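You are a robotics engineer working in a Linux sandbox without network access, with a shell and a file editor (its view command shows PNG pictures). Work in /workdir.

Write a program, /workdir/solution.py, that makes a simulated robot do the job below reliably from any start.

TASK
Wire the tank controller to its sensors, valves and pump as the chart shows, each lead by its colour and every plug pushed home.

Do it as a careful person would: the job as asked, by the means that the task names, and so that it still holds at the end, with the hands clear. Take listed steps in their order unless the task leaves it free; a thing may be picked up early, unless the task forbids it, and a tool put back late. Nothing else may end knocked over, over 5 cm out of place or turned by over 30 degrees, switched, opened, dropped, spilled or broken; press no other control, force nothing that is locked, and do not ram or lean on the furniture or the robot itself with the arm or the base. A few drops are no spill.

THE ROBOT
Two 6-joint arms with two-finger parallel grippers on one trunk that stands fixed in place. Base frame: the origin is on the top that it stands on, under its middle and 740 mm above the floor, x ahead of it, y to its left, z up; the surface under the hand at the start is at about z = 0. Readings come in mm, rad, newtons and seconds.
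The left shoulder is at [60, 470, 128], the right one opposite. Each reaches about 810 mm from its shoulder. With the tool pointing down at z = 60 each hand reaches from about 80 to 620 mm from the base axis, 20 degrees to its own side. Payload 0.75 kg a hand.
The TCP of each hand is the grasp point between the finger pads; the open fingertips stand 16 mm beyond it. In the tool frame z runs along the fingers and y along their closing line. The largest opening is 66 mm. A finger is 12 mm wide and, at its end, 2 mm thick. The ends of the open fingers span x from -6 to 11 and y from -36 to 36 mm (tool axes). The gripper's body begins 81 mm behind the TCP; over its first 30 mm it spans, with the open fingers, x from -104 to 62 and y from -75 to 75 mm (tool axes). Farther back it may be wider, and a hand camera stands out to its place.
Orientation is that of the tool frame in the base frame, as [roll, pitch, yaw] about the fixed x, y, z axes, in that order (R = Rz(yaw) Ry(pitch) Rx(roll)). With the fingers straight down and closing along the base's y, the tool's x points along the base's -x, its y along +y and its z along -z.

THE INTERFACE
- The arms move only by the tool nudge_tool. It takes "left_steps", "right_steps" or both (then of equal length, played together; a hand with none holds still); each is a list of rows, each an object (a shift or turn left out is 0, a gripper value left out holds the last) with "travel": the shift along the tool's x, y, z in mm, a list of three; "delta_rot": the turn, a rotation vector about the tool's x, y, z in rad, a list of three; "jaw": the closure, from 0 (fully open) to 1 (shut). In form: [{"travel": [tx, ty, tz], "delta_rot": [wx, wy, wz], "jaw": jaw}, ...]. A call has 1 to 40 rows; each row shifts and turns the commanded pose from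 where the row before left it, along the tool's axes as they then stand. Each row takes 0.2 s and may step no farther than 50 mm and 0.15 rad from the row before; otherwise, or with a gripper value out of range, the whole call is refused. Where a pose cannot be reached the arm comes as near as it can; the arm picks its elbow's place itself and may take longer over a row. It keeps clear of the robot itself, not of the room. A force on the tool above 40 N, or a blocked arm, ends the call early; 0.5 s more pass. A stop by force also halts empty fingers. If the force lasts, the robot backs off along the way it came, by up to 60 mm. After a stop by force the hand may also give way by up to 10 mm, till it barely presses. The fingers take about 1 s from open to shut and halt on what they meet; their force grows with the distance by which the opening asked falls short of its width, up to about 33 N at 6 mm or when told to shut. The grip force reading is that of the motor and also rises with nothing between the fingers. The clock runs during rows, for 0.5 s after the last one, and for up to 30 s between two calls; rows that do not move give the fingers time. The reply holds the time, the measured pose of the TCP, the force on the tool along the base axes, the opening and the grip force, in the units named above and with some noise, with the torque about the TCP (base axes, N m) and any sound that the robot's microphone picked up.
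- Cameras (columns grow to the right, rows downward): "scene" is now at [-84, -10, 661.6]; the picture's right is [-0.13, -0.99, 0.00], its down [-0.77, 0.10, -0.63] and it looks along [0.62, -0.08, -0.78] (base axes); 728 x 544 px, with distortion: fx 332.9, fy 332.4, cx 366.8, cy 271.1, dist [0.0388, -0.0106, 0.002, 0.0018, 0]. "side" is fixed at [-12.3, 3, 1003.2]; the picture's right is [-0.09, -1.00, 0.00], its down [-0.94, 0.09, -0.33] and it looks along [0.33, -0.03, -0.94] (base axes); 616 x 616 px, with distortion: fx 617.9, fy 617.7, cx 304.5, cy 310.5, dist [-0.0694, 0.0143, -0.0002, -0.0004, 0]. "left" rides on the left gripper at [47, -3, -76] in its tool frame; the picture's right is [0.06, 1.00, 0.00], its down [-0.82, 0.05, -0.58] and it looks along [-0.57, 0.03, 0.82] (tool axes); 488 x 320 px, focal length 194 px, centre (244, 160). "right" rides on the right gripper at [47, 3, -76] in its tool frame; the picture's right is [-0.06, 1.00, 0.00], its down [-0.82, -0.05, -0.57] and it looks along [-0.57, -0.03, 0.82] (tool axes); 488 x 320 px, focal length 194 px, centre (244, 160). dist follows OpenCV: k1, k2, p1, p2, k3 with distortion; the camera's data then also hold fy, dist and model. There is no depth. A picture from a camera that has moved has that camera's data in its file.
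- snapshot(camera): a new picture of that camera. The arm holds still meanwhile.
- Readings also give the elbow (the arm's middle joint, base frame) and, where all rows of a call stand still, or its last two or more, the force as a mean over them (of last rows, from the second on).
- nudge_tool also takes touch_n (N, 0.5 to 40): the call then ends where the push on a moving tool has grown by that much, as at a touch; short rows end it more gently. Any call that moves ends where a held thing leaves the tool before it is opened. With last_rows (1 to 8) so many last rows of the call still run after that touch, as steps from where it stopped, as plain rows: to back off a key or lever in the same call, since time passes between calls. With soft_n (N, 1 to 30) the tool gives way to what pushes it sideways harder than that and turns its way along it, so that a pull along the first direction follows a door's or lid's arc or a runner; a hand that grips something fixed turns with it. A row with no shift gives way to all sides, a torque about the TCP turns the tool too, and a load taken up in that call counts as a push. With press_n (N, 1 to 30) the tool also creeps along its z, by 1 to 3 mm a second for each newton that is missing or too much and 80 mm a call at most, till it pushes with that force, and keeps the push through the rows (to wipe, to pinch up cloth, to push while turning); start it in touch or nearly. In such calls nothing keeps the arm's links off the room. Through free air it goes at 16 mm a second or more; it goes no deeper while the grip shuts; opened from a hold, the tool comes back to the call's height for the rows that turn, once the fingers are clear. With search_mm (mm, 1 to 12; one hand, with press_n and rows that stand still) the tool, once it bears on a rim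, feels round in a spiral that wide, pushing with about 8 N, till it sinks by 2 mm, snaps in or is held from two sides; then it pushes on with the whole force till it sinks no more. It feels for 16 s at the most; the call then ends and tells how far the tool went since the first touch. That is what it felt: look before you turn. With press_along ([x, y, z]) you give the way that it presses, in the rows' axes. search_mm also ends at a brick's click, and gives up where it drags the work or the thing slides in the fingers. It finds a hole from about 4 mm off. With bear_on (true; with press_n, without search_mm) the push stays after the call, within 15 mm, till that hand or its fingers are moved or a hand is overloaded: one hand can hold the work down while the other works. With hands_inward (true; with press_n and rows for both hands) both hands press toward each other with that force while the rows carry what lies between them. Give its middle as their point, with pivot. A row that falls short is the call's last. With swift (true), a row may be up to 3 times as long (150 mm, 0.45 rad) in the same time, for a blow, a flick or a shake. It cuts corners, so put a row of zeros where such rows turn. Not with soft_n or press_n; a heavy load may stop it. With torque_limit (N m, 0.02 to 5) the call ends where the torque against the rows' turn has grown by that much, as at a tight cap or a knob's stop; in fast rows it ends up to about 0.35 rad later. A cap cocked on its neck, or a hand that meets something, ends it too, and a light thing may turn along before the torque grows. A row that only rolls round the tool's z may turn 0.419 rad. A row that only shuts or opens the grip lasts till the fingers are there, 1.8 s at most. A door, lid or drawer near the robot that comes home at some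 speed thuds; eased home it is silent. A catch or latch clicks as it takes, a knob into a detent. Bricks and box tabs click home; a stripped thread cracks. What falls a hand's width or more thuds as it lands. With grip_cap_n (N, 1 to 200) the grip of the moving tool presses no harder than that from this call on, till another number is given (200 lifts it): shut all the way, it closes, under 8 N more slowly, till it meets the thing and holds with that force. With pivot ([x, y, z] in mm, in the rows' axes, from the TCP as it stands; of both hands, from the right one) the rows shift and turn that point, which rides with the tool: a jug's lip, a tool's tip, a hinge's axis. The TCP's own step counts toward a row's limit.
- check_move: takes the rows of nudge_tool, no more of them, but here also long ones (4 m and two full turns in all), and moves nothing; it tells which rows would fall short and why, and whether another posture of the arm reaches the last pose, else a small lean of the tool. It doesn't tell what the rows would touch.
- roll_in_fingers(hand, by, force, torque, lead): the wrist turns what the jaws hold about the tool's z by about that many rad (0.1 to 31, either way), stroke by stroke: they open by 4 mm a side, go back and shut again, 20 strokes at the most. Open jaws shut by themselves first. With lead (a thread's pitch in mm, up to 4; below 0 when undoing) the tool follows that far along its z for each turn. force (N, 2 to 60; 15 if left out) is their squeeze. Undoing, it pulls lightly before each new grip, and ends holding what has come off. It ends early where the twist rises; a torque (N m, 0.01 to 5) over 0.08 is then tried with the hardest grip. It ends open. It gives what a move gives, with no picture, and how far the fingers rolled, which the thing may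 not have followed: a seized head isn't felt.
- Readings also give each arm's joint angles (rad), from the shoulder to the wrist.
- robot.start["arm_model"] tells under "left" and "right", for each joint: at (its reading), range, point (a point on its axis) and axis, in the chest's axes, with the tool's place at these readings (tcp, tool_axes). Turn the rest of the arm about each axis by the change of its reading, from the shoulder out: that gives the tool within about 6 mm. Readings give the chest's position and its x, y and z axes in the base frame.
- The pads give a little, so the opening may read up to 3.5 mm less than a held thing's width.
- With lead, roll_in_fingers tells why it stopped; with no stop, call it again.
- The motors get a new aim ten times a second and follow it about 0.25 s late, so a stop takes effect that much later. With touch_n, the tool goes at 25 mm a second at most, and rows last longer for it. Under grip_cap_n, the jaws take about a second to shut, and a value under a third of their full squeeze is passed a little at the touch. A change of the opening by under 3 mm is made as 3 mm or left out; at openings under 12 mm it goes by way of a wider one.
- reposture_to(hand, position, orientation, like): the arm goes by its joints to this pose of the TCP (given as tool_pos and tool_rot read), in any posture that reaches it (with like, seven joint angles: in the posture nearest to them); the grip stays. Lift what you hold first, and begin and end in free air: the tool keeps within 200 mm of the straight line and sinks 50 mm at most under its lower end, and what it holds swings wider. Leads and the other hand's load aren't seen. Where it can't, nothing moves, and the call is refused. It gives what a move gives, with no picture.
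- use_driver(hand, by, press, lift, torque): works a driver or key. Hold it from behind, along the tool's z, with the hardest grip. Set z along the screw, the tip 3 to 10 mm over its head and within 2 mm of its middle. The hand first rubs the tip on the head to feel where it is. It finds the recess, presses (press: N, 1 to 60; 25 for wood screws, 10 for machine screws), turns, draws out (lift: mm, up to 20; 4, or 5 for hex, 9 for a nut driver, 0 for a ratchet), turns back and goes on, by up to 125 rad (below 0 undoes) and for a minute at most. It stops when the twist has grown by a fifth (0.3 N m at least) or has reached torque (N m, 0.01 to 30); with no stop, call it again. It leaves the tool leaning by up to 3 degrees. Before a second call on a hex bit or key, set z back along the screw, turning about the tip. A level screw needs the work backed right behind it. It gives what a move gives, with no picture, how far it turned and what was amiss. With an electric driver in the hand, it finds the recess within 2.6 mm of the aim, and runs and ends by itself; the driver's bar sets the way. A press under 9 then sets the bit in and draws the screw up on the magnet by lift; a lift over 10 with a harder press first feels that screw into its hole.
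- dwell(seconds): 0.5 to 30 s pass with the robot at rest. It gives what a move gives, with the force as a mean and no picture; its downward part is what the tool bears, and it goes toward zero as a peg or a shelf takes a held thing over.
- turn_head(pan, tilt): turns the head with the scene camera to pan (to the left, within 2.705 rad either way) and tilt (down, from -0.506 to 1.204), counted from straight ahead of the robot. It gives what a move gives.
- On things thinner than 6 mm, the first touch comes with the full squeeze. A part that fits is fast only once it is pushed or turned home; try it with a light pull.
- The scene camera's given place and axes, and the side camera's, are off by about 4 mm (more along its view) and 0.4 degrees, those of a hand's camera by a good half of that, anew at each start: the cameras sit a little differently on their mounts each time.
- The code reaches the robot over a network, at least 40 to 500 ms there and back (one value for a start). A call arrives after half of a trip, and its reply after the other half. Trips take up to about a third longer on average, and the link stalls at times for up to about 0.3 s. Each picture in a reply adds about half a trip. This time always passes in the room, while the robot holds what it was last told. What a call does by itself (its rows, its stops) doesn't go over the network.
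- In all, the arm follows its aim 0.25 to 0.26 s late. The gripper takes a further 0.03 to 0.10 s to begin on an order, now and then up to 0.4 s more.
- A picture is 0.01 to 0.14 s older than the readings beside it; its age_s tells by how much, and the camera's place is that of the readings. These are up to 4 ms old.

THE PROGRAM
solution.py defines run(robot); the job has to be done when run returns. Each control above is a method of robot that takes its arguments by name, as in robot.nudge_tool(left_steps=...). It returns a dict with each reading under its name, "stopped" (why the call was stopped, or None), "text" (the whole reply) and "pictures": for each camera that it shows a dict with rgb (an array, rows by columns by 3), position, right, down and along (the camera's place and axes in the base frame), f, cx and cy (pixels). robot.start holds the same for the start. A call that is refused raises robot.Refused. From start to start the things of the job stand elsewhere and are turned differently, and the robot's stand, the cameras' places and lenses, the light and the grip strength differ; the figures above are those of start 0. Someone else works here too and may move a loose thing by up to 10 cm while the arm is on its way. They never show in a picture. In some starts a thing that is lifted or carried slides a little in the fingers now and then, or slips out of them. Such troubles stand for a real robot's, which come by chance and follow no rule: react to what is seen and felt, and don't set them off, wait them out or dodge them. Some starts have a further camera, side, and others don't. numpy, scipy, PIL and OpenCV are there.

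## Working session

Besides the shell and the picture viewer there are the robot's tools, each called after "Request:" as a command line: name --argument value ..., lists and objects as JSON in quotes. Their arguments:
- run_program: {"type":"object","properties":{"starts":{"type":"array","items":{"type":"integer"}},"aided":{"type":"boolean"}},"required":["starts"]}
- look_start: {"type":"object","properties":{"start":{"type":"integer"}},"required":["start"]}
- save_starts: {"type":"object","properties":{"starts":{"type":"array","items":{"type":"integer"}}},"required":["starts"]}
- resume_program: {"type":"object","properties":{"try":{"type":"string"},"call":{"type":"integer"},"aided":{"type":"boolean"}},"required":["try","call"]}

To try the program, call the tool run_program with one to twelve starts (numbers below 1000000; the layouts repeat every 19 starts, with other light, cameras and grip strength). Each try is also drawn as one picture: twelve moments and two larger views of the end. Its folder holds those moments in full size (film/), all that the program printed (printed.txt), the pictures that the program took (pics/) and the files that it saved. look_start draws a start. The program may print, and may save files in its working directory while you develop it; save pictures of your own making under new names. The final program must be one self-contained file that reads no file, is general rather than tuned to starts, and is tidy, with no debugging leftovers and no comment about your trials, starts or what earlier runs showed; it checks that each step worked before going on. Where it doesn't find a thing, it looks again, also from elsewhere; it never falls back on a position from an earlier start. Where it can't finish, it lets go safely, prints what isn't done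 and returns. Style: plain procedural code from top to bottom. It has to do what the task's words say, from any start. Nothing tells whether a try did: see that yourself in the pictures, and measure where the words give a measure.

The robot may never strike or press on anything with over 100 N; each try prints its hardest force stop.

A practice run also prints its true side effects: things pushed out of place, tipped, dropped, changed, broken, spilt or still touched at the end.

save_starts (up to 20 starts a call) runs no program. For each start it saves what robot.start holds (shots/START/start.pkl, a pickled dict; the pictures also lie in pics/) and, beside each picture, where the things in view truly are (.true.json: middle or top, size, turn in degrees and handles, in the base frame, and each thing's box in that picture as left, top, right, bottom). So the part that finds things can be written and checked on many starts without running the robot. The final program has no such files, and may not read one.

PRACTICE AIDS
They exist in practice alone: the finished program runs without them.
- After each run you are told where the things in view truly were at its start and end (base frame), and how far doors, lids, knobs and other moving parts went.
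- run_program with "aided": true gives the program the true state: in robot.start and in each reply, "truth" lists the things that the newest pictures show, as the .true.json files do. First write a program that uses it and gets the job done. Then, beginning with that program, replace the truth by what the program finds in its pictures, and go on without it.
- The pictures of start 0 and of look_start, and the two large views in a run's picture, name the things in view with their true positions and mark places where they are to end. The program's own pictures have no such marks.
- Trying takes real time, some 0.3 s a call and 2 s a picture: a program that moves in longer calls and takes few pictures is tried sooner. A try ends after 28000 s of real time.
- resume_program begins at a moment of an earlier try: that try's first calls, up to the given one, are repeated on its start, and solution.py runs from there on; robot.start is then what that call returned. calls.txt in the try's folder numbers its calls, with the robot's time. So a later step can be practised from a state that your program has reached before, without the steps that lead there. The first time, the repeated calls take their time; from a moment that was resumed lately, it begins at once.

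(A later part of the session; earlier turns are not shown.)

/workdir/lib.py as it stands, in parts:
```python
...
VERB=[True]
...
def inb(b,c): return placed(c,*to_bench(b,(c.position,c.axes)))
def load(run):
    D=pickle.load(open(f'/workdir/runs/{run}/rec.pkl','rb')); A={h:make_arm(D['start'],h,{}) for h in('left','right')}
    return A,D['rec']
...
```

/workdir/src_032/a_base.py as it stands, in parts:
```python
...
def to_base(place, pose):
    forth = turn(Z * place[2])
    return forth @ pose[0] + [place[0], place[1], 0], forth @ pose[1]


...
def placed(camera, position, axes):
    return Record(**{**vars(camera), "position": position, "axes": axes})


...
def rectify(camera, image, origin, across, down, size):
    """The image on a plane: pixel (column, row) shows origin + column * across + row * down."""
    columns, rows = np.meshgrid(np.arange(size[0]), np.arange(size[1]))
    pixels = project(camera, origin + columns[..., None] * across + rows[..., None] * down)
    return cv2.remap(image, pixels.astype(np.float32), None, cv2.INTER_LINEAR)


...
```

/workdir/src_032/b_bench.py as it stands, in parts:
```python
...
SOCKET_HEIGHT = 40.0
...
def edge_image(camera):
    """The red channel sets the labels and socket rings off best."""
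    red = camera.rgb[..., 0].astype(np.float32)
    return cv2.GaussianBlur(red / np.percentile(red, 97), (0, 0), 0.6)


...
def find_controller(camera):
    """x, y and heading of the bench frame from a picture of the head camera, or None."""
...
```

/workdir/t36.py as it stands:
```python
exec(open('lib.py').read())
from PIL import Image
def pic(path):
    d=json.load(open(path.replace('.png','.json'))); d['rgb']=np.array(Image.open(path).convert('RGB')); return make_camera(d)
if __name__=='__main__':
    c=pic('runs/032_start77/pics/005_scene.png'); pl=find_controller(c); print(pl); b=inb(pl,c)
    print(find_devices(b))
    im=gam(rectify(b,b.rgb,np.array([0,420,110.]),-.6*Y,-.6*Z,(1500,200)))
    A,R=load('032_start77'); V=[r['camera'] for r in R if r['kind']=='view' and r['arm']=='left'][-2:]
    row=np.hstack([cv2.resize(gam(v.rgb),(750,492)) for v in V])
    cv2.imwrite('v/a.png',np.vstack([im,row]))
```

View /workdir/v/a.png

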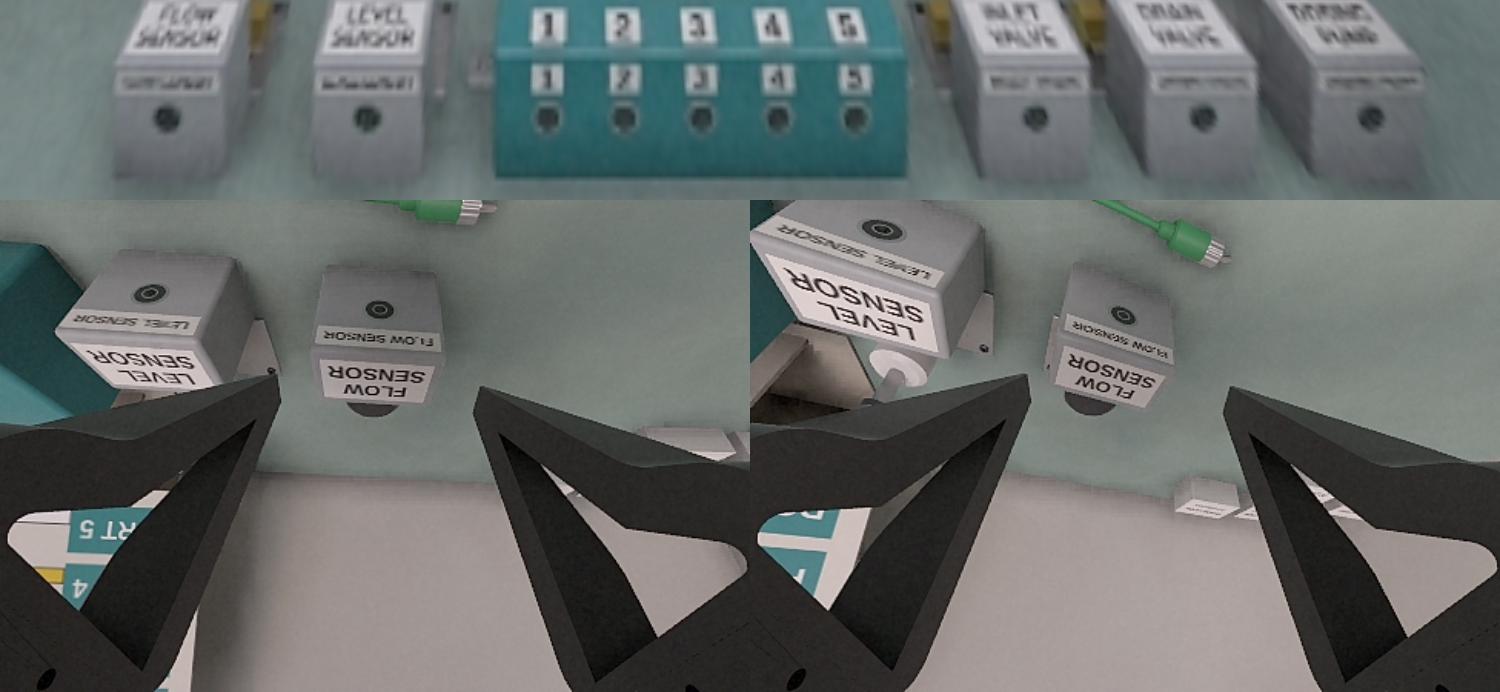

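```bash
cd /workdir && cat > t37.py <<'E'
exec(open('t36.py').read().split("if __name__")[0])
VERB[0]=False
S=[]
for f in sorted(glob.glob('runs/*/pics/005_scene.png')):
    try: c=pic(f)
    except Exception as e: continue
    S.append((f[5:16],c))
for f in sorted(glob.glob('runs/0[12]*/rec.pkl')):
    if any(f[5:16]==n for n,_ in S) or not os.path.exists(f): continue
    try: R=pickle.load(open(f,'rb'))['rec']; r=[r for r in R if r['kind']=='scene'][0]
    except Exception as e: continue
    if r['seated']: continue
    c=r['camera']; S.append((f[5:16],placed(c,*to_base(r['bench'],(c.position,c.axes)))))
out=[]
for n,c in S:
    pl=find_controller(c)
    if pl is None: print(n,'none'); continue
    out.append((n,inb(pl,c)))
pickle.dump(out,open('heads.pkl','wb')); print(len(out))
E
python3 t37.py; cat > t38.py <<'E'
exec(open('lib.py').read())
T=np.array([320,200,-200,-300,-400]); places=np.arange(-600.,601)
near=np.abs(places[:,None]-T).min(1)
for n,camera in pickle.load(open('heads.pkl','rb')):
    face=cv2.blur(rectify(camera,edge_image(camera),np.array([0,-600,SOCKET_HEIGHT-20]),Y,Z,(1201,41)),(7,5))
    around=np.min([np.roll(face,s,(0,1)) for s in ((0,15),(0,-15),(14,0),(14,14),(14,-14),(-20,0))],0)
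    d=((around-face)/(around+.1))[17:24].max(0); ok=(np.abs(places)>150)&(np.abs(places)<560); g=face[40]>1.05*face[3]
    print(n,'raw true',np.array([d[np.abs(places-t)<9].max() for t in T]),'false %.2f'%(d*ok)[near>25].max(),'| gated min %.2f false %.2f'%(min((d*g)[np.abs(places-t)<9].max() for t in T),(d*ok*g)[near>25].max()))
E
python3 t38.py
```

```text
24
025_start47 raw true [0.44 0.47 0.49 0.48 0.47] false 0.16 | gated min 0.44 false 0.11
025_start52 raw true [0.43 0.45 0.47 0.46 0.45] false 0.20 | gated min 0.43 false 0.10
025_start53 raw true [0.51 0.52 0.53 0.53 0.52] false 0.19 | gated min 0.51 false 0.11
025_start54 raw true [0.52 0.51 0.5  0.53 0.47] false 0.18 | gated min 0.47 false 0.11
025_start56 raw true [0.52 0.51 0.53 0.49 0.52] false 0.17 | gated min 0.49 false 0.09
025_start58 raw true [0.53 0.5  0.45 0.48 0.44] false 0.23 | gated min 0.44 false 0.12
026_start64 raw true [0.49 0.5  0.5  0.48 0.46] false 0.23 | gated min 0.46 false 0.11
026_start66 raw true [0.48 0.49 0.47 0.47 0.45] false 0.18 | gated min 0.45 false 0.11
026_start71 raw true [0.49 0.52 0.48 0.48 0.48] false 0.20 | gated min 0.48 false 0.09
026_start73 raw true [0.52 0.51 0.53 0.52 0.52] false 0.22 | gated min 0.51 false 0.14
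027_start73 raw true [0.52 0.51 0.53 0.52 0.52] false 0.22 | gated min 0.51 false 0.14
032_start74 raw true [0.48 0.48 0.47 0.48 0.47] false 0.17 | gated min 0.47 false 0.11
032_start75 raw true [0.52 0.53 0.54 0.55 0.5 ] false 0.20 | gated min 0.50 false 0.09
032_start76 raw true [0.45 0.47 0.42 0.45 0.42] false 0.22 | gated min 0.42 false 0.08
032_start77 raw true [0.58 0.56 0.53 0.52 0.5 ] false 0.25 | gated min 0.00 false 0.11
032_start79 raw true [0.46 0.45 0.39 0.43 0.41] false 0.24 | gated min 0.39 false 0.09
032_start82 raw true [0.5  0.51 0.5  0.46 0.49] false 0.25 | gated min 0.46 false 0.09
015_start0/ raw true [0.48 0.54 0.49 0.48 0.47] false 0.25 | gated min 0.47 false 0.08
025_start49 raw true [0.52 0.52 0.51 0.47 0.49] false 0.24 | gated min 0.47 false 0.09
025_start51 raw true [0.5  0.49 0.51 0.5  0.49] false 0.20 | gated min 0.49 false 0.08
025_start55 raw true [0.51 0.51 0.54 0.5  0.52] false 0.18 | gated min 0.50 false 0.09
025_start57 raw true [0.46 0.47 0.47 0.45 0.45] false 0.18 | gated min 0.45 false 0.09
025_start60 raw true [0.46 0.45 0.41 0.47 0.46] false 0.22 | gated min 0.41 false 0.07
025_start61 raw true [0.48 0.48 0.5  0.51 0.51] false 0.23 | gated min 0.48 false 0.10
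```

```bash
cd /workdir && cat > t38.py <<'E'
exec(open('lib.py').read())
T=np.array([320,200,-200,-300,-400]); places=np.arange(-600.,601)
near=np.abs(places[:,None]-T).min(1); rows=[]
for n,camera in pickle.load(open('heads.pkl','rb')):
    face=cv2.blur(rectify(camera,edge_image(camera),np.array([0,-600,SOCKET_HEIGHT-20]),Y,Z,(1201,41)),(7,5))
    around=np.min([np.roll(face,s,(0,1)) for s in ((0,15),(0,-15),(14,0),(14,14),(14,-14),(-20,0))],0)
    d=((around-face)/(around+.1))[17:24].max(0); ok=(np.abs(places)>150)&(np.abs(places)<560)
    w=cv2.blur(face,(51,1)); ratio=w[36:].max(0)/w[3]
    pk=[np.argmax(d*(np.abs(places-t)<9)) for t in T]; f=np.argmax(d*ok*(near>25))
    rows.append([ratio[pk].min(),ratio[f],places[f],(d*ok*(ratio>1.05))[near>25].max()])
rows=np.array(rows); print(rows.T)
E
python3 t38.py; sed -n 8,26p src/e_survey.py; sed -n 66,88p src/e_survey.py; sed -n '/^def add_view/,$p' src/b_bench.py; awk '$1>392 && $1<470' runs/032_start78/log.txt | grep -v 'settle\|grasp\|seen' | cut -c1-150 | head -48
```

```text
[[   1.32    1.33    1.4     1.34    1.34    1.36    1.29    1.33    1.43    1.37    1.37    1.43    1.5     1.28    1.22    1.36    1.34    1.35    1.32    1.34    1.33    1.33    1.41    1.33]
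 [   1.11    1.22    1.24    1.1     1.18    1.12    1.1     1.08    1.17    1.19    1.19    1.14    1.18    1.15    1.06    1.1     1.06    1.02    1.12    1.16    1.24    1.09    1.18    1.12]
 [-347.   -349.   -352.    152.   -353.   -251.   -249.    151.   -352.   -353.   -353.    153.   -349.   -248.   -252.   -249.   -355.   -346.   -253.   -352.   -349.   -253.   -249.   -350.  ]
 [   0.16    0.2     0.19    0.18    0.17    0.23    0.23    0.18    0.2     0.22    0.22    0.17    0.2     0.22    0.25    0.24    0.25    0.2     0.24    0.2     0.18    0.18    0.22    0.23]]
CONTROLLER_VIEWS = ((20, 210, 0, 0.6, 0.15), (20, 190, -0.6, 0.5, 0.3), (50, 190, 0.45, 0.5, 0.3),
                    (46, 170, 0, 0.2, 0.6), (92, 150, 0, 0.4, 0.35))


def find_bench(job):
    """Set up the bench frame from a picture of the head camera."""
    for view in HEAD_VIEWS:
        camera = head_picture(job, *view)
        place = find_controller(camera)
        if place is not None:
            devices = find_devices(placed(camera, *to_bench(place, (camera.position, camera.axes))))
            if devices is not None:
                job.bench = place
                for arm in job.arms:
                    arm.fit[BENCH], arm.fit[DEVICES] = place, devices
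                    arm.first_fit = arm.fit.copy()
                log('bench', place, np.array(devices))  #DBG
                return
    raise Trouble("the controller and its five devices were not found")
    grey, free = (rectify(on_hand(arm, camera), image, corner, -0.4 * Y, -0.4 * Z, (148, 26))
                  for image in (camera.rgb.mean(2), free_of_fingers(arm, camera, 1)))
    return ink(grey) if free.min() > 0.9 else None


def survey(job, arm):
    """Calibrate the arm on the controller, and take the names of the devices on its side."""
    side = arm.side
    for y, distance, heading, lean, bias in CONTROLLER_VIEWS:
        look_at(job, arm, side * y, distance, side * heading, lean, bias)
    sockets = [socket for socket in range(PORTS, 2 * PORTS) if socket_places(arm.fit)[socket] * side > 0]
    for socket in sockets[::-side]:
        for distance, heading, lean in ((165, 0, 0.45), (180, 0.3, 0.4), (190, -0.3, 0.3)):
            camera = look_at(job, arm, socket_places(arm.fit)[socket], distance, heading, lean, 0.22)
            job.names[socket] = None if camera is None else name_picture(arm, camera, socket)
            if job.names[socket] is not None:
                break
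        else:
            raise Trouble("a device's name could not be read")
    if len(arm.views) < 4:
        raise Trouble("the " + arm.name + " hand's camera did not find the equipment")
    log('fit', arm.name, np.degrees(arm.fit[:6]), arm.fit[6:9], arm.fit[12:])  #DBG
    record('fit', arm=arm.name, fit=arm.fit.copy())  #DBG
def add_view(arm, camera):
    """Find the equipment in a hand picture and add it to the arm's calibration; False if it isn't found."""
    doubt = 1 / (1 + len(arm.views))
    view, mask, spread = on_hand(arm, camera), free_of_fingers(arm, camera), np.r_[[20 * doubt] * 3, [0.1] * 3]
    match = match_edges(view, mask, arm.fit, range(2 * PORTS if arm.views else PORTS), 8 + 2 * int(18 * doubt), spread)
    view = nudged(view, match.change)
    match = match_edges(view, mask, devices_in_view(view, mask, arm.fit), range(2 * PORTS), 4, spread)
    log('view', arm.name, len(match.pixels), round(match.share, 2), match.change.round(3))  #DBG
    if match.share < 0.8 or len(match.pixels) < 30:
        return False
    arm.views.append((camera, match))
    calibrate(arm)
    return True
 394.6 connect green 0 [(array([-160., -140.,    7.]), -18, np.float64(0.9))]
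 409.7   down [-4.  -0.7  2. ]
 411.8   holding 13.5 [-0.3  0.  14.9] 22.8
 411.8   in hand [ 1.2  1.4 17.2] lean 26.5 yaw -1.5 score 0.34 0.49 tip [-23.1   0.7  29.4]
 411.8   in hand [-5.2 -0.1  7.1] lean 40.4 yaw 0.4 score 0.37 0.37 tip [-25.9   0.1  24.8]
 416.9   in hand [-0.   1.6 12.7] lean 9.9 yaw -0.8 score 0.31 0.68 tip [-26.8   1.2  17.3]
 416.9   in hand [-8.9  1.6 10.4] lean 33.2 yaw 1.2 score 0.50 0.72 tip [-31.7   2.2  25.3]
 416.9   socket [0.1 0.3 0. ] 38 1.0
 424.2     entry [1.4 0.7 0.2] [0.1 0.4] F [-1.6  4.7  0. ] w 13.5 
 425.4     10N [ 8.5  4.1 -0.5] [0.9 0.4] F [-12.    7.2   2.1] w 13.5 
 427.4     push 18 [10.3  4.2 -3.3] [0.6 0.1] F [-6.5  3.5 -1.6] w 13.5 
 429.3     push 24 [11.6  4.3 -4.3] [ 1.1 -0. ] F [-6.6 -0.5 -1.9] w 13.5 
 431.1   tug 6 [-2.9 -4.5 -6.2] [ 1.3 -3.4 -0.5]
 431.9   MISS
 433.2   in hand [-6.5  1.6  5.5] lean 29.9 yaw 1.0 score 0.45 0.75 tip [-30.1   2.1  19. ]
 433.2   socket [-0.1 -0.  -0.1] 33 1.0
 444.0     entry [2.3 1.5 0.9] [-0.2 -0.1] F [-1.9  4.   0.5] w 13.5 
 445.2     10N [7.  3.3 1.3] [ 0.5 -0. ] F [-11.9   7.2   2.4] w 13.5 
 447.2     push 18 [10.3  3.4 -2.5] [ 0.3 -0.1] F [-5.7  0.1 -2. ] w 13.5 
 449.0   tug 6 [-4.  -6.7 -4.1] [ 0.5 -2.9 -0.5]
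 449.8   MISS
 450.9   in hand [-6.   1.6  3.2] lean 24.4 yaw 1.0 score 0.40 0.54 tip [-30.8   2.1  14.4]
 450.9   in hand [3.6 1.5 7.3] lean -7.5 yaw 0.6 score 0.41 0.59 tip [-23.4   1.8   3.8]
 452.1 TROUBLE the green plug does not go into its socket
 452.1   lay down [-190 -100] -0.8410936062846381
 466.2 connect green 0 [(array([-194., -114.,    7.]), -84, np.float64(0.92))]
```

```bash
cd /workdir && ls && wc -l src/*.py && cat src/b_bench.py
```

```text
__pycache__
build.py
dv.py
e1.py
e2.py
e3.py
e4.py
e5.py
ed.py
edge.py
ex.py
ex2.py
exp.txt
final_026.py
final_032.py
fit0.py
fit1.pkl
fit1.py
fit2.py
fit3.py
fit4.py
fit5.py
heads.pkl
kin.py
lib.py
log.txt
mkexp.sh
mont.py
o0.pkl
o0.txt
o1.pkl
o1.txt
old
pics
pl.py
runs
shots
show.py
show2.py
show3.py
show4.py
sol_018.py
solution.py
src
src_018
src_020
src_024
src_025
src_026
src_032
start0
summ.py
summ2.py
sv.py
t1.py
t10.py
t11.py
t12.py
t13.py
t14.py
t15.py
t16.py
t17.py
t18.py
t19.py
t2.py
t20.py
t21.py
t22.py
t23.py
t24.py
t25.py
t26.py
t27.py
t28.py
t29.py
t3.py
t30.py
t31.py
t32.py
t33.py
t34.py
t35.py
t36.py
t37.py
t38.py
t4.py
t5.py
t6.py
t7.py
t8.py
t9.py
tidy.py
v
  251 src/a_base.py
  221 src/b_bench.py
  237 src/c_leads.py
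  216 src/d_motion.py
  134 src/e_survey.py
  310 src/f_pick.py
  183 src/g_insert.py
  245 src/h_job.py
 1797 total


# ---------------------------------------------------------------- the equipment and its edges
# Sockets are numbered: first the ports from left to right, then the devices from left to right.

PORTS = 5
PORT_PLACES = 46.0 * (PORTS // 2 - np.arange(PORTS))
SOCKET_HEIGHT = 40.0
CONTROLLER_HEIGHT = 78.4
DEVICE_HEIGHT = 72.5
NAME_HEIGHT = 61.9


def label_edges(centre, across, along, count):
    """Points on the rim of a white label: place, direction toward the bright side, surface normal."""
    normal = unit(np.cross(across, along))
    edges = []
    for sign in (1, -1):
        edges += [(centre + sign * along + t * across, -sign * unit(along), normal)
                  for t in np.linspace(-0.8, 0.8, count)]
        edges += [(centre + sign * across + t * along, -sign * unit(across), normal) for t in (-0.6, 0, 0.6)]
    return edges


def ring_edges(radius, sign, count):
    ways = [np.array([0, np.cos(a), np.sin(a)]) for a in np.arange(count) * 2 * np.pi / count]
    return [(SOCKET_HEIGHT * Z + radius * way, sign * way, -X) for way in ways]


PORT_EDGES = np.array(label_edges(np.array([-0.2, 0, 64.0]), -9.2 * Y, 8.3 * Z, 4)
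                      + label_edges(np.array([15.0, 0, CONTROLLER_HEIGHT]), -10.2 * Y, 9.4 * X, 4)
                      + ring_edges(7.2, 1, 16) + ring_edges(9.75, -1, 16))
DEVICE_EDGES = np.array(label_edges(np.array([-0.2, 0, NAME_HEIGHT]), -31.2 * Y, 6.6 * Z, 7) + ring_edges(7.3, 1, 32))


def socket_edges(sockets):
    """Edge points around the given sockets, and the socket of each."""
    parts = [PORT_EDGES if socket < PORTS else DEVICE_EDGES for socket in sockets]
    return np.concatenate(parts), np.repeat(sockets, [len(part) for part in parts])


def socket_places(fit):
    """The y of every socket."""
    return np.r_[PORT_PLACES, fit[DEVICES]]


def edge_places(fit, edges, owners):
    return edges[:, 0] + socket_places(fit)[owners, None] * Y


def picture_normals(camera, points, inward, along):
    """Pixels of edge points, and the edges' normals in the picture, toward the inward side."""
    pixels = project(camera, points)
    tangent = project(camera, points + 0.1 * along) - pixels
    normals = unit(np.c_[-tangent[:, 1], tangent[:, 0]] + 1e-12)
    return pixels, normals * np.sign((normals * (project(camera, points + 0.1 * inward) - pixels)).sum(1))[:, None]


def seen_edges(camera, points, edges):
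    """Pixels and normals of the equipment's edges, and which of them face the camera."""
    pixels, normals = picture_normals(camera, points, edges[:, 1], np.cross(edges[:, 1], edges[:, 2]))
    sight = unit(points - camera.position)
    return pixels, normals, ((sight * edges[:, 2]).sum(1) < -0.35) & (sight @ camera.axes[:, 2] > 0.6)


def find_steps(image, pixels, normals, reach):
    """The sharpest rise of a grey image, or change of a colour image, along each normal: its pixel and steepness."""
    offsets = np.arange(-reach - 0.5, reach + 0.51, 0.25)
    probes = pixels[:, None] + offsets[:, None] * normals[:, None]
    values = np.array([sample(channel, probes) for channel in cv2.split(image)])
    rise = values[..., 4:] - values[..., :-4]
    rise = rise[0] if len(rise) == 1 else np.linalg.norm(rise, axis=0)
    best = rise.argmax(1)
    steepness = rise.max(1)
    near = np.abs(np.arange(rise.shape[1]) - best[:, None]) <= 5
    weights = np.maximum(rise - 0.6 * steepness[:, None], 0) * near + 1e-9
    found = (weights * offsets[2:-2]).sum(1) / weights.sum(1)
    return pixels + found[:, None] * normals, steepness * ((best > 0) & (best < rise.shape[1] - 1))


def edge_image(camera):
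    """The red channel sets the labels and socket rings off best."""
    red = camera.rgb[..., 0].astype(np.float32)
    return cv2.GaussianBlur(red / np.percentile(red, 97), (0, 0), 0.6)


def slopes(camera, blur):
    image = cv2.GaussianBlur(edge_image(camera), (0, 0), blur)
    slope = np.dstack([cv2.Sobel(image, -1, 1, 0), cv2.Sobel(image, -1, 0, 1)])
    return slope / (np.linalg.norm(slope, axis=2, keepdims=True) + 0.2)


def nearest(image, pixels):
    columns = np.clip(pixels[..., 0].round().astype(int), 0, image.shape[1] - 1)
    return image[np.clip(pixels[..., 1].round().astype(int), 0, image.shape[0] - 1), columns]


def agreement(slope, pixels, normals):
    """How well the picture's slopes agree with edges expected at these pixels."""
    return (nearest(slope, pixels) * normals).sum((-1, -2))


def tealness(rgb):
    return np.log((rgb[..., 1:].min(-1) + 12.0) / (rgb[..., 0] + 12.0))


def find_controller(camera):
    """x, y and heading of the bench frame from a picture of the head camera, or None."""
    top = rectify(camera, tealness(camera.rgb), np.array([620, 400, 60.0]), -4 * Y, -4 * X, (200, 100))
    row, column = np.unravel_index(cv2.blur(top, (60, 25)).argmax(), top.shape)
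    edges, owners = socket_edges(range(PORTS))
    points = edges[:, 0] + PORT_PLACES[owners, None] * Y
    slope = slopes(camera, 0.7)
    shifts = np.mgrid[-60:61:2, -70:71:2, 0:1].reshape(3, -1).T
    best_score, best_place = 0.15 * len(edges), None
    for heading in np.radians([-6, -3, 0, 3, 6]):
        place = np.array([580 - 4 * row, 400 - 4 * column, heading])
        trial = placed(camera, *to_bench(place, (camera.position, camera.axes)))
        scores = agreement(slope, project(trial, points + shifts[:, None]), seen_edges(trial, points, edges)[1])
        if scores.max() > best_score:
            best_score, best_place = scores.max(), place + turn(Z * heading) @ shifts[scores.argmax()]
    return best_place


def find_devices(camera):
    """The y of the five dark sockets beside the controller, or None."""
    face = rectify(camera, edge_image(camera), np.array([0, -600, SOCKET_HEIGHT - 20]), Y, Z, (1201, 41))
    face = cv2.blur(face, (7, 5))
    around = np.min([np.roll(face, shift, (0, 1))
                     for shift in ((0, 15), (0, -15), (14, 0), (14, 14), (14, -14), (-20, 0))], 0)
    places = np.arange(-600.0, 601)
    darkness = ((around - face) / (around + 0.1))[17:24].max(0)
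    darkness *= (np.abs(places) > 150) & (np.abs(places) < 560) & (face[40] > 1.05 * face[3])
    found = []
    while len(found) < PORTS and darkness.max() > 0.1:
        found.append(places[darkness.argmax()])
        darkness[np.abs(places - found[-1]) < 60] = 0
    return sorted(found, reverse=True) if len(found) == PORTS else None


def rough_aim(camera, mask, points, edges, reach):
    """The change of the camera's pose that brings the expected edges roughly onto those in the picture."""
    slope = slopes(camera, 1.3) * mask[..., None]
    shifts = np.mgrid[-reach:reach + 1:2, -reach:reach + 1:2].reshape(2, -1).T
    best_score, best_change = -np.inf, None
    rolls, closings = (step * np.arange(-count, count + 1) for step, count in ((0.03, reach // 9), (7, reach // 14)))
    for roll, closer in product(rolls, closings):
        trial = nudged(camera, np.outer([closer, roll], camera.axes[:, 2]).ravel())
        pixels, normals, facing = seen_edges(trial, points, edges)
        trials = pixels[facing] + shifts[:, None]
        scores = agreement(slope, trials, normals[facing]) / (nearest(mask, trials).sum(1) + 30)
        right, down = shifts[scores.argmax()] * 0.9 / camera.focal
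        if scores.max() > best_score:
            best_score = scores.max()
            best_change = np.r_[closer * camera.axes[:, 2], camera.axes @ [down, -right, roll]]
    return best_change


def match_edges(camera, mask, fit, sockets, reach, spread):
    """The change of the camera's pose that fits the edges around these sockets, and the edges found."""
    edges, owners = socket_edges(sockets)
    points = edge_places(fit, edges, owners)
    image = edge_image(camera)
    change = rough_aim(camera, mask, points, edges, reach)
    for reach in (4, 3, 2.5, 2, 1.5):
        pixels, normals, facing = seen_edges(nudged(camera, change), points, edges)
        found, steepness = find_steps(image, pixels, normals, reach)
        expected = facing & (sample(mask, pixels) > 0.99)
        good = expected & (steepness > 0.025)

        def misfit(change):
            apart = project(nudged(camera, change), points[good]) - found[good]
            return np.r_[(apart * normals[good]).sum(1) / 0.5, change / spread]

        result = least_squares(misfit, change, loss="soft_l1", x_scale=spread, ftol=1e-4)
        change = result.x
    good[good] = np.abs(result.fun[:-6]) < 1.6
    return Record(change=change, edges=edges[good], owners=owners[good], pixels=found[good], normals=normals[good],
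                  share=good.sum() / max(expected.sum(), 1))


# ---------------------------------------------------------------- calibrating an arm on the equipment

def calibrate(arm):
    """Fit the arm's errors and the equipment's place to all the arm's views of the equipment."""
    def misfit(fit):
        parts = [(fit - arm.first_fit) / SPREAD]
        for camera, match in arm.views:
            apart = project(on_hand(arm, camera, fit), edge_places(fit, match.edges, match.owners)) - match.pixels
            parts.append((apart * match.normals).sum(1) * 10 / np.sqrt(len(apart) + 40))
        return np.concatenate(parts)

    arm.fit = least_squares(misfit, arm.fit, x_scale=SPREAD, ftol=1e-3).x


def devices_in_view(camera, mask, fit):
    """The fit with each device that the picture shows moved along the row onto its edges."""
    fit, slope = fit.copy(), slopes(camera, 0.7) * mask[..., None]
    shifts = np.arange(-14, 14.1, 0.5)
    for device in range(PORTS):
        points = DEVICE_EDGES[:, 0] + fit[DEVICES][device] * Y
        _, normals, facing = seen_edges(camera, points, DEVICE_EDGES)
        scores = agreement(slope, project(camera, points[facing] + shifts[:, None, None] * Y), normals[facing])
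        if scores.max() > 0.3 * len(points):
            fit[DEVICES][device] += shifts[scores.argmax()]
    return fit


def add_view(arm, camera):
    """Find the equipment in a hand picture and add it to the arm's calibration; False if it isn't found."""
    doubt = 1 / (1 + len(arm.views))
    view, mask, spread = on_hand(arm, camera), free_of_fingers(arm, camera), np.r_[[20 * doubt] * 3, [0.1] * 3]
    match = match_edges(view, mask, arm.fit, range(2 * PORTS if arm.views else PORTS), 8 + 2 * int(18 * doubt), spread)
    view = nudged(view, match.change)
    match = match_edges(view, mask, devices_in_view(view, mask, arm.fit), range(2 * PORTS), 4, spread)
    log('view', arm.name, len(match.pixels), round(match.share, 2), match.change.round(3))  #DBG
    if match.share < 0.8 or len(match.pixels) < 30:
        return False
    arm.views.append((camera, match))
    calibrate(arm)
    return True
```

```bash
cd /workdir && cat src/a_base.py src/e_survey.py
```

```text
"""Wires the tank controller to its devices as the chart shows.

Lengths are in mm, angles in rad, forces in N. Once the equipment is found, places are in the bench
frame: origin on the mat under the middle port, x into the front faces, y along the row, z up.
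A pose is a position and a matrix whose columns are the axes.
"""
from contextlib import suppress
from itertools import product
from types import SimpleNamespace as Record

import cv2
import numpy as np
from scipy.ndimage import distance_transform_edt, map_coordinates
from scipy.optimize import least_squares, linear_sum_assignment
from scipy.sparse.csgraph import minimum_spanning_tree, shortest_path
from scipy.spatial.transform import Rotation

X, Y, Z = np.eye(3)


class Trouble(Exception):
    """A step did not work out."""


class HemmedIn(Trouble):
    """A plug cannot be taken where it lies; cover is the colour of a lead that lies over it."""

    def __init__(self, text, cover=None):
        super().__init__(text)
        self.cover = cover


# ---------------------------------------------------------------- geometry

FINGERS_DOWN = np.diag([-1.0, 1.0, -1.0])


def unit(v):
    return v / np.linalg.norm(v, axis=-1, keepdims=True)


def wrap(angle):
    return (angle + np.pi) % (2 * np.pi) - np.pi


def turn(vector):
    """Rotation matrix of a rotation vector."""
    return cv2.Rodrigues(np.asarray(vector, float))[0]


def turn_vector(matrix):
    return Rotation.from_matrix(matrix).as_rotvec()


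def tool_axes(heading, lean, roll=0.0):
    """Fingers down with the tool's -x toward heading, leaning back and rolled about that heading."""
    return turn(Z * heading) @ turn(X * roll) @ turn(-Y * lean) @ FINGERS_DOWN


def tool_angles(axes):
    heading, roll, pitch = Rotation.from_matrix(axes @ FINGERS_DOWN).as_euler("ZXY")
    return np.array([heading, -pitch, roll])


def grid(xs, ys, zs, step=16):
    """Points that fill a box."""
    return np.array(list(product(*(np.linspace(a, b, int((b - a) / step) + 2) for a, b in (xs, ys, zs)))))


def shifted(pose, shift):
    return pose[0] + shift, pose[1]


def to_bench(place, pose):
    """A pose of the base frame in the bench frame, whose x, y and heading are place."""
    back = turn(-Z * place[2])
    return back @ (pose[0] - [place[0], place[1], 0]), back @ pose[1]


def to_base(place, pose):
    forth = turn(Z * place[2])
    return forth @ pose[0] + [place[0], place[1], 0], forth @ pose[1]


# ---------------------------------------------------------------- arm model

JOINTS = [0, 1, 3, 4, 5, 6]
HAND_BODY = np.concatenate([grid((-27, 27), (-76, 76), (-111, -69)), grid((-116, -30), (-45, 45), (-140, -88)),
                            grid((30, 62), (-25, 25), (-100, -68))])
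SHOULDER_RADIUS, TRUNK_RADIUS = 106.0, 35.0

# What the calibration finds for each arm, and how far each value may be off at first.
JOINT_ERROR, CAMERA_SHIFT, CAMERA_TURN, BENCH, DEVICES = (slice(0, 6), slice(6, 9), slice(9, 12), slice(12, 15),
                                                          slice(15, 20))
SPREAD = np.r_[[0.035] * 6, [2.4] * 3, [0.004] * 3, 5, 5, 0.02, [8] * 5]


def make_arm(start, name, seated):
    model = start["arm_model"][name]
    chest = np.array(start["chest position"]).round()
    arm = Record(name=name, side=1 if name == "left" else -1, zero=np.array(model["at"])[JOINTS],
                 limits=np.array(model["range"])[JOINTS], points=np.array(model["point"])[JOINTS] + chest,
                 axes=unit(np.array(model["axis"])[JOINTS]), tcp=np.array(model["tcp"]) + chest,
                 tool=Rotation.from_matrix(np.array(model["tool_axes"]).T).as_matrix(),
                 fit=np.zeros(len(SPREAD)), first_fit=None, views=[], seated=seated,
                 command=None, way=np.zeros(6), drag=np.zeros((2, 6)), parked=False, holding=None, picked_at=None,
                 stopped=None, snapped=False)
    note_readings(arm, start)
    camera = make_camera(start["pictures"][name])
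    position, axes = arm.read
    arm.mount = (axes.T @ (camera.position - position), axes.T @ camera.axes)
    return arm


def note_readings(arm, reply):
    arm.read = (np.array(reply[arm.name + "_tool_pos"], float),
                Rotation.from_euler("xyz", reply[arm.name + "_tool_rot"]).as_matrix())
    arm.joints = inverse(arm, arm.read, np.array(reply[arm.name + "_joint angles"])[JOINTS])[0]
    arm.opening = reply[arm.name + "_grip_width"]
    arm.force = np.array(reply[arm.name + "_force"])


def forward(arm, joints):
    """TCP position, tool axes and Jacobian in the base frame at these joint angles."""
    rotation, shift = np.eye(3), np.zeros(3)
    axes, points = np.empty((6, 3)), np.empty((6, 3))
    for j in range(6):
        axes[j], points[j] = rotation @ arm.axes[j], rotation @ arm.points[j] + shift
        rotation = rotation @ turn(arm.axes[j] * (joints[j] - arm.zero[j]))
        shift = points[j] - rotation @ arm.points[j]
    position = rotation @ arm.tcp + shift
    return position, rotation @ arm.tool, np.vstack([np.cross(axes, position - points).T, axes.T])


def inverse(arm, pose, joints):
    """Joint angles for a pose of the base frame, searched from the given ones, and whether they reach it."""
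    joints = np.array(joints, float)
    for _ in range(25):
        position, axes, jacobian = forward(arm, joints)
        step = np.linalg.solve(jacobian, np.r_[pose[0] - position, turn_vector(pose[1] @ axes.T)])
        size = np.abs(step).max()
        joints += step * min(1.0, 0.35 / max(size, 1e-9))
        if size < 1e-3:
            return joints, True
    return joints, False


def true_pose(arm, joints=None, fit=None):
    """Where the tool truly is in the bench frame when the joints read like this."""
    joints = arm.joints if joints is None else joints
    fit = arm.fit if fit is None else fit
    return to_bench(fit[BENCH], forward(arm, joints + fit[JOINT_ERROR])[:2])


def bearing(arm, pose):
    """The direction from the arm's shoulder to its wrist, with the tool at this pose of the base frame."""
    wrist = pose[0] - np.linalg.norm(arm.points[4] - arm.tcp) * pose[1][:, 2] - arm.points[0]
    return np.arctan2(wrist[1], wrist[0])


def body_gap(arm, pose):
    """How far the hand is from the arm's shoulder and the trunk, at this pose of the base frame."""
    points = pose[0] + HAND_BODY @ pose[1].T
    return min(np.linalg.norm(points - arm.points[0], axis=1).min() - SHOULDER_RADIUS,
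               np.linalg.norm(points[:, :2], axis=1).min() - TRUNK_RADIUS)


def posture(arm, pose, near=None, bend=0.5, tilt=0.25, gap=8.0):
    """The joint readings that put the tool at a pose, or None if it is out of easy reach."""
    pose = to_base(arm.fit[BENCH], pose)
    if body_gap(arm, pose) < gap:
        return None
    if near is None:
        around = bearing(arm, pose)
        near = np.array([around * arm.axes[0, 2], 0.1, 1.7, 0, 1.3,
                         wrap(tool_angles(pose[1])[0] - around) * np.sign(arm.axes[5, 2])])
    joints, reached = inverse(arm, pose, near + arm.fit[JOINT_ERROR])
    joints -= arm.fit[JOINT_ERROR]
    inside = (joints > arm.limits[:, 0] + 0.05).all() and (joints < arm.limits[:, 1] - 0.05).all()
    return joints if reached and inside and joints[2] > bend and joints[4] > tilt else None


# ---------------------------------------------------------------- cameras

def make_camera(picture):
    axes = Rotation.from_matrix(np.array([picture["right"], picture["down"], picture["along"]]).T).as_matrix()
    return Record(position=np.array(picture["position"], float), axes=axes, rgb=np.asarray(picture["rgb"]),
                  focal=np.array([picture["f"], picture.get("fy", picture["f"])]),
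                  centre=np.array([picture["cx"], picture["cy"]]), dist=picture.get("dist"))


def placed(camera, position, axes):
    return Record(**{**vars(camera), "position": position, "axes": axes})


def nudged(camera, change):
    """The camera shifted by change[:3] and turned by change[3:6]."""
    return placed(camera, camera.position + change[:3], turn(change[3:6]) @ camera.axes)


def in_tool(arm, camera, fit=None):
    """A hand camera in its tool frame."""
    fit = arm.fit if fit is None else fit
    return placed(camera, arm.mount[0] + fit[CAMERA_SHIFT], turn(fit[CAMERA_TURN]) @ arm.mount[1])


def on_hand(arm, camera, fit=None):
    """A hand camera at its true place."""
    position, axes = true_pose(arm, camera.joints, fit)
    camera = in_tool(arm, camera, fit)
    return placed(camera, position + axes @ camera.position, axes @ camera.axes)


def project(camera, points):
    local = (points - camera.position) @ camera.axes
    flat = local[..., :2] / np.maximum(local[..., 2:], 1.0)
    if camera.dist is not None:
        k1, k2, p1, p2, k3 = camera.dist
        x, y = np.clip(flat[..., 0], -1.6, 1.6), np.clip(flat[..., 1], -1.6, 1.6)
        r = x * x + y * y
        gain = 1 + r * (k1 + r * (k2 + r * k3))
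        flat = np.stack([x * gain + 2 * p1 * x * y + p2 * (r + 2 * x * x),
                         y * gain + p1 * (r + 2 * y * y) + 2 * p2 * x * y], -1)
    return flat * camera.focal + camera.centre


def rectify(camera, image, origin, across, down, size):
    """The image on a plane: pixel (column, row) shows origin + column * across + row * down."""
    columns, rows = np.meshgrid(np.arange(size[0]), np.arange(size[1]))
    pixels = project(camera, origin + columns[..., None] * across + rows[..., None] * down)
    return cv2.remap(image, pixels.astype(np.float32), None, cv2.INTER_LINEAR)


def sample(image, pixels):
    return map_coordinates(image, [pixels[..., 1], pixels[..., 0]], order=1, cval=0.0)


def finger_corners(opening, side):
    """Corners of one finger in the tool frame, from the tip up."""
    return np.array([[x, side * (opening / 2 + y), z]
                     for z, xs, ys in ((16, (-4, 9), (0, 2)), (-38, (-23, 25), (4, 24)), (-55, (-30, 30), (5, 27)))
                     for x in xs for y in ys], float)


def free_of_fingers(arm, camera, margin=5):
    """1 where the fingers do not hide the view."""
    mask = np.ones(camera.rgb.shape[:2], np.uint8)
    for side in (1, -1):
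        outline = project(in_tool(arm, camera), finger_corners(camera.opening, side))
        cv2.fillConvexPoly(mask, cv2.convexHull(outline.astype(np.int32)), 0)
    return cv2.erode(mask, np.ones((2 * margin + 1,) * 2), borderValue=0).astype(np.float32)


# ---------------------------------------------------------------- surveying the bench and reading the chart

# Pan and tilt of the head.
HEAD_VIEWS = ((0.0, 0.95), (0.15, 0.8), (-0.15, 0.85), (0.0, 1.1))
# How the left hand looks at the controller: y of its target, distance, heading, lean and bias.
CONTROLLER_VIEWS = ((20, 210, 0, 0.6, 0.15), (20, 190, -0.6, 0.5, 0.3), (50, 190, 0.45, 0.5, 0.3),
                    (46, 170, 0, 0.2, 0.6), (92, 150, 0, 0.4, 0.35))


def find_bench(job):
    """Set up the bench frame from a picture of the head camera."""
    for view in HEAD_VIEWS:
        camera = head_picture(job, *view)
        place = find_controller(camera)
        if place is not None:
            devices = find_devices(placed(camera, *to_bench(place, (camera.position, camera.axes))))
            if devices is not None:
                job.bench = place
                for arm in job.arms:
                    arm.fit[BENCH], arm.fit[DEVICES] = place, devices
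                    arm.first_fit = arm.fit.copy()
                log('bench', place, np.array(devices))  #DBG
                return
    raise Trouble("the controller and its five devices were not found")


def view_pose(arm, target, distance, heading, lean, bias):
    """A pose near the wanted one from which the hand camera sees target, bias off the tool's z; or None."""
    points = hand_points(WIDEST)
    for less, aside, roll in sorted(product((0, 0.12, 0.24, -0.12), (0, 40, 80, 120), (0, 0.2)),
                                    key=lambda c: 3 * abs(c[0]) + c[1] / 100 + c[2]):
        axes = tool_axes(heading, lean - less, -arm.side * roll)
        sight = distance * np.array([-np.sin(bias), 0, np.cos(bias)])
        pose = (target + arm.side * aside * Y - axes @ (arm.mount[0] + sight), axes)
        if pose[0][2] > 70 and clearance(arm, [pose], points)[0] > 25 and posture(arm, pose) is not None:
            return pose
    return None


def look_at(job, arm, y, distance, heading, lean, bias):
    """Add a view of the equipment at y to the arm's calibration; gives the picture if that worked."""
    pose = view_pose(arm, np.array([0, y, 50.0]), distance, heading, lean, bias)
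    if pose is None:
        log('no view pose', arm.name, y, distance, heading, lean)  #DBG
        return None
    try:
        travel(job, arm, pose, WIDEST, rest=1)
    except Trouble:
        return None
    camera = hand_picture(job, arm)
    record('view', arm=arm.name, camera=camera)  #DBG
    return camera if add_view(arm, camera) else None


def ink(grey):
    """Writing without the shading of its ground."""
    grey = np.log(grey.astype(np.float32) + 10)
    return cv2.GaussianBlur(grey, (0, 0), 0.8) - cv2.GaussianBlur(grey, (0, 0), sigmaX=7, sigmaY=0.8)


def name_picture(arm, camera, socket):
    """The name on a device's front, cut out tightly; None if a finger hides it."""
    corner = np.array([0, socket_places(arm.fit)[socket] + 29.5, NAME_HEIGHT + 5])
    grey, free = (rectify(on_hand(arm, camera), image, corner, -0.4 * Y, -0.4 * Z, (148, 26))
                  for image in (camera.rgb.mean(2), free_of_fingers(arm, camera, 1)))
    return ink(grey) if free.min() > 0.9 else None


def survey(job, arm):
    """Calibrate the arm on the controller, and take the names of the devices on its side."""
    side = arm.side
    for y, distance, heading, lean, bias in CONTROLLER_VIEWS:
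        look_at(job, arm, side * y, distance, side * heading, lean, bias)
    sockets = [socket for socket in range(PORTS, 2 * PORTS) if socket_places(arm.fit)[socket] * side > 0]
    for socket in sockets[::-side]:
        for distance, heading, lean in ((165, 0, 0.45), (180, 0.3, 0.4), (190, -0.3, 0.3)):
            camera = look_at(job, arm, socket_places(arm.fit)[socket], distance, heading, lean, 0.22)
            job.names[socket] = None if camera is None else name_picture(arm, camera, socket)
            if job.names[socket] is not None:
                break
        else:
            raise Trouble("a device's name could not be read")
    if len(arm.views) < 4:
        raise Trouble("the " + arm.name + " hand's camera did not find the equipment")
    log('fit', arm.name, np.degrees(arm.fit[:6]), arm.fit[6:9], arm.fit[12:])  #DBG
    record('fit', arm=arm.name, fit=arm.fit.copy())  #DBG


def chart_rows(camera):
    """For each port from the top, the hue of its bar and a picture of its device's name; or None."""
    slope = turn(0.45 * Y) @ Z
    chart = rectify(camera, camera.rgb, np.array([130, 400, 0]) + 460 * slope, -Y, -slope, (800, 440))
    teal = (tealness(chart) - np.median(tealness(chart)) > 0.4).astype(np.uint8)
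    cv2.drawContours(teal, cv2.findContours(teal, cv2.RETR_EXTERNAL, cv2.CHAIN_APPROX_SIMPLE)[0], -1, 1, -1)
    teal = cv2.morphologyEx(cv2.morphologyEx(teal, cv2.MORPH_CLOSE, np.ones((1, 21))), cv2.MORPH_OPEN, np.ones((21, 1)))
    boxes = cv2.connectedComponentsWithStats(teal)[2]
    cells = sorted(((y + h / 2, x + w / 2) for x, y, w, h, _ in boxes if 65 < w < 130 and 25 < h < 55))
    if len(cells) != PORTS:
        return None
    pitch = (cells[-1][0] - cells[0][0]) / (PORTS - 1)
    rows = []
    for y, x in cells:
        def part(left, right, top, bottom):
            return chart[int(y + top * pitch):int(y + bottom * pitch), int(x + left * pitch):int(x + right * pitch)]
        name = part(4.3, 7.9, -0.5, 0.5)
        tint = np.log((np.median(part(1.5, 4, 0.12, 0.24), (0, 1)) + 8) / (np.median(name, (0, 1)) + 8))
        rows.append((tint - tint.mean(), ink(cv2.resize(name.mean(2), None, fx=60 / pitch, fy=60 / pitch))))
    return rows


def resemblance(name, written):
    """How well a device's name matches the one written in a row of the chart."""
    sizes = (cv2.resize(name, None, fx=scale, fy=scale * stretch)
             for scale in np.arange(0.92, 1.2, 0.015) for stretch in (0.9, 1.0, 1.1))
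    return max(cv2.matchTemplate(written, sized, cv2.TM_CCOEFF_NORMED).max() for sized in sizes)


def read_chart(job):
    """The colour, port and device of every lead."""
    for view in HEAD_VIEWS:
        rows = chart_rows(head_picture(job, *view))
        if rows is None:
            continue
        tints = np.array(list(TINTS.values()))
        colours = linear_sum_assignment([np.linalg.norm(tints - tint, axis=1) for tint, _ in rows])[1]
        scores = np.array([[resemblance(job.names[PORTS + k], written) for k in range(PORTS)] for _, written in rows])
        devices = linear_sum_assignment(scores, maximize=True)[1]
        log('chart', colours, devices, '\n', scores)  #DBG
        if (scores.argmax(1) == devices).sum() >= PORTS - 1:
            return [Record(colour=list(TINTS)[colour], port=port, device=PORTS + int(device))
                    for port, (colour, device) in enumerate(zip(colours, devices))]
    raise Trouble("the chart could not be read")
```

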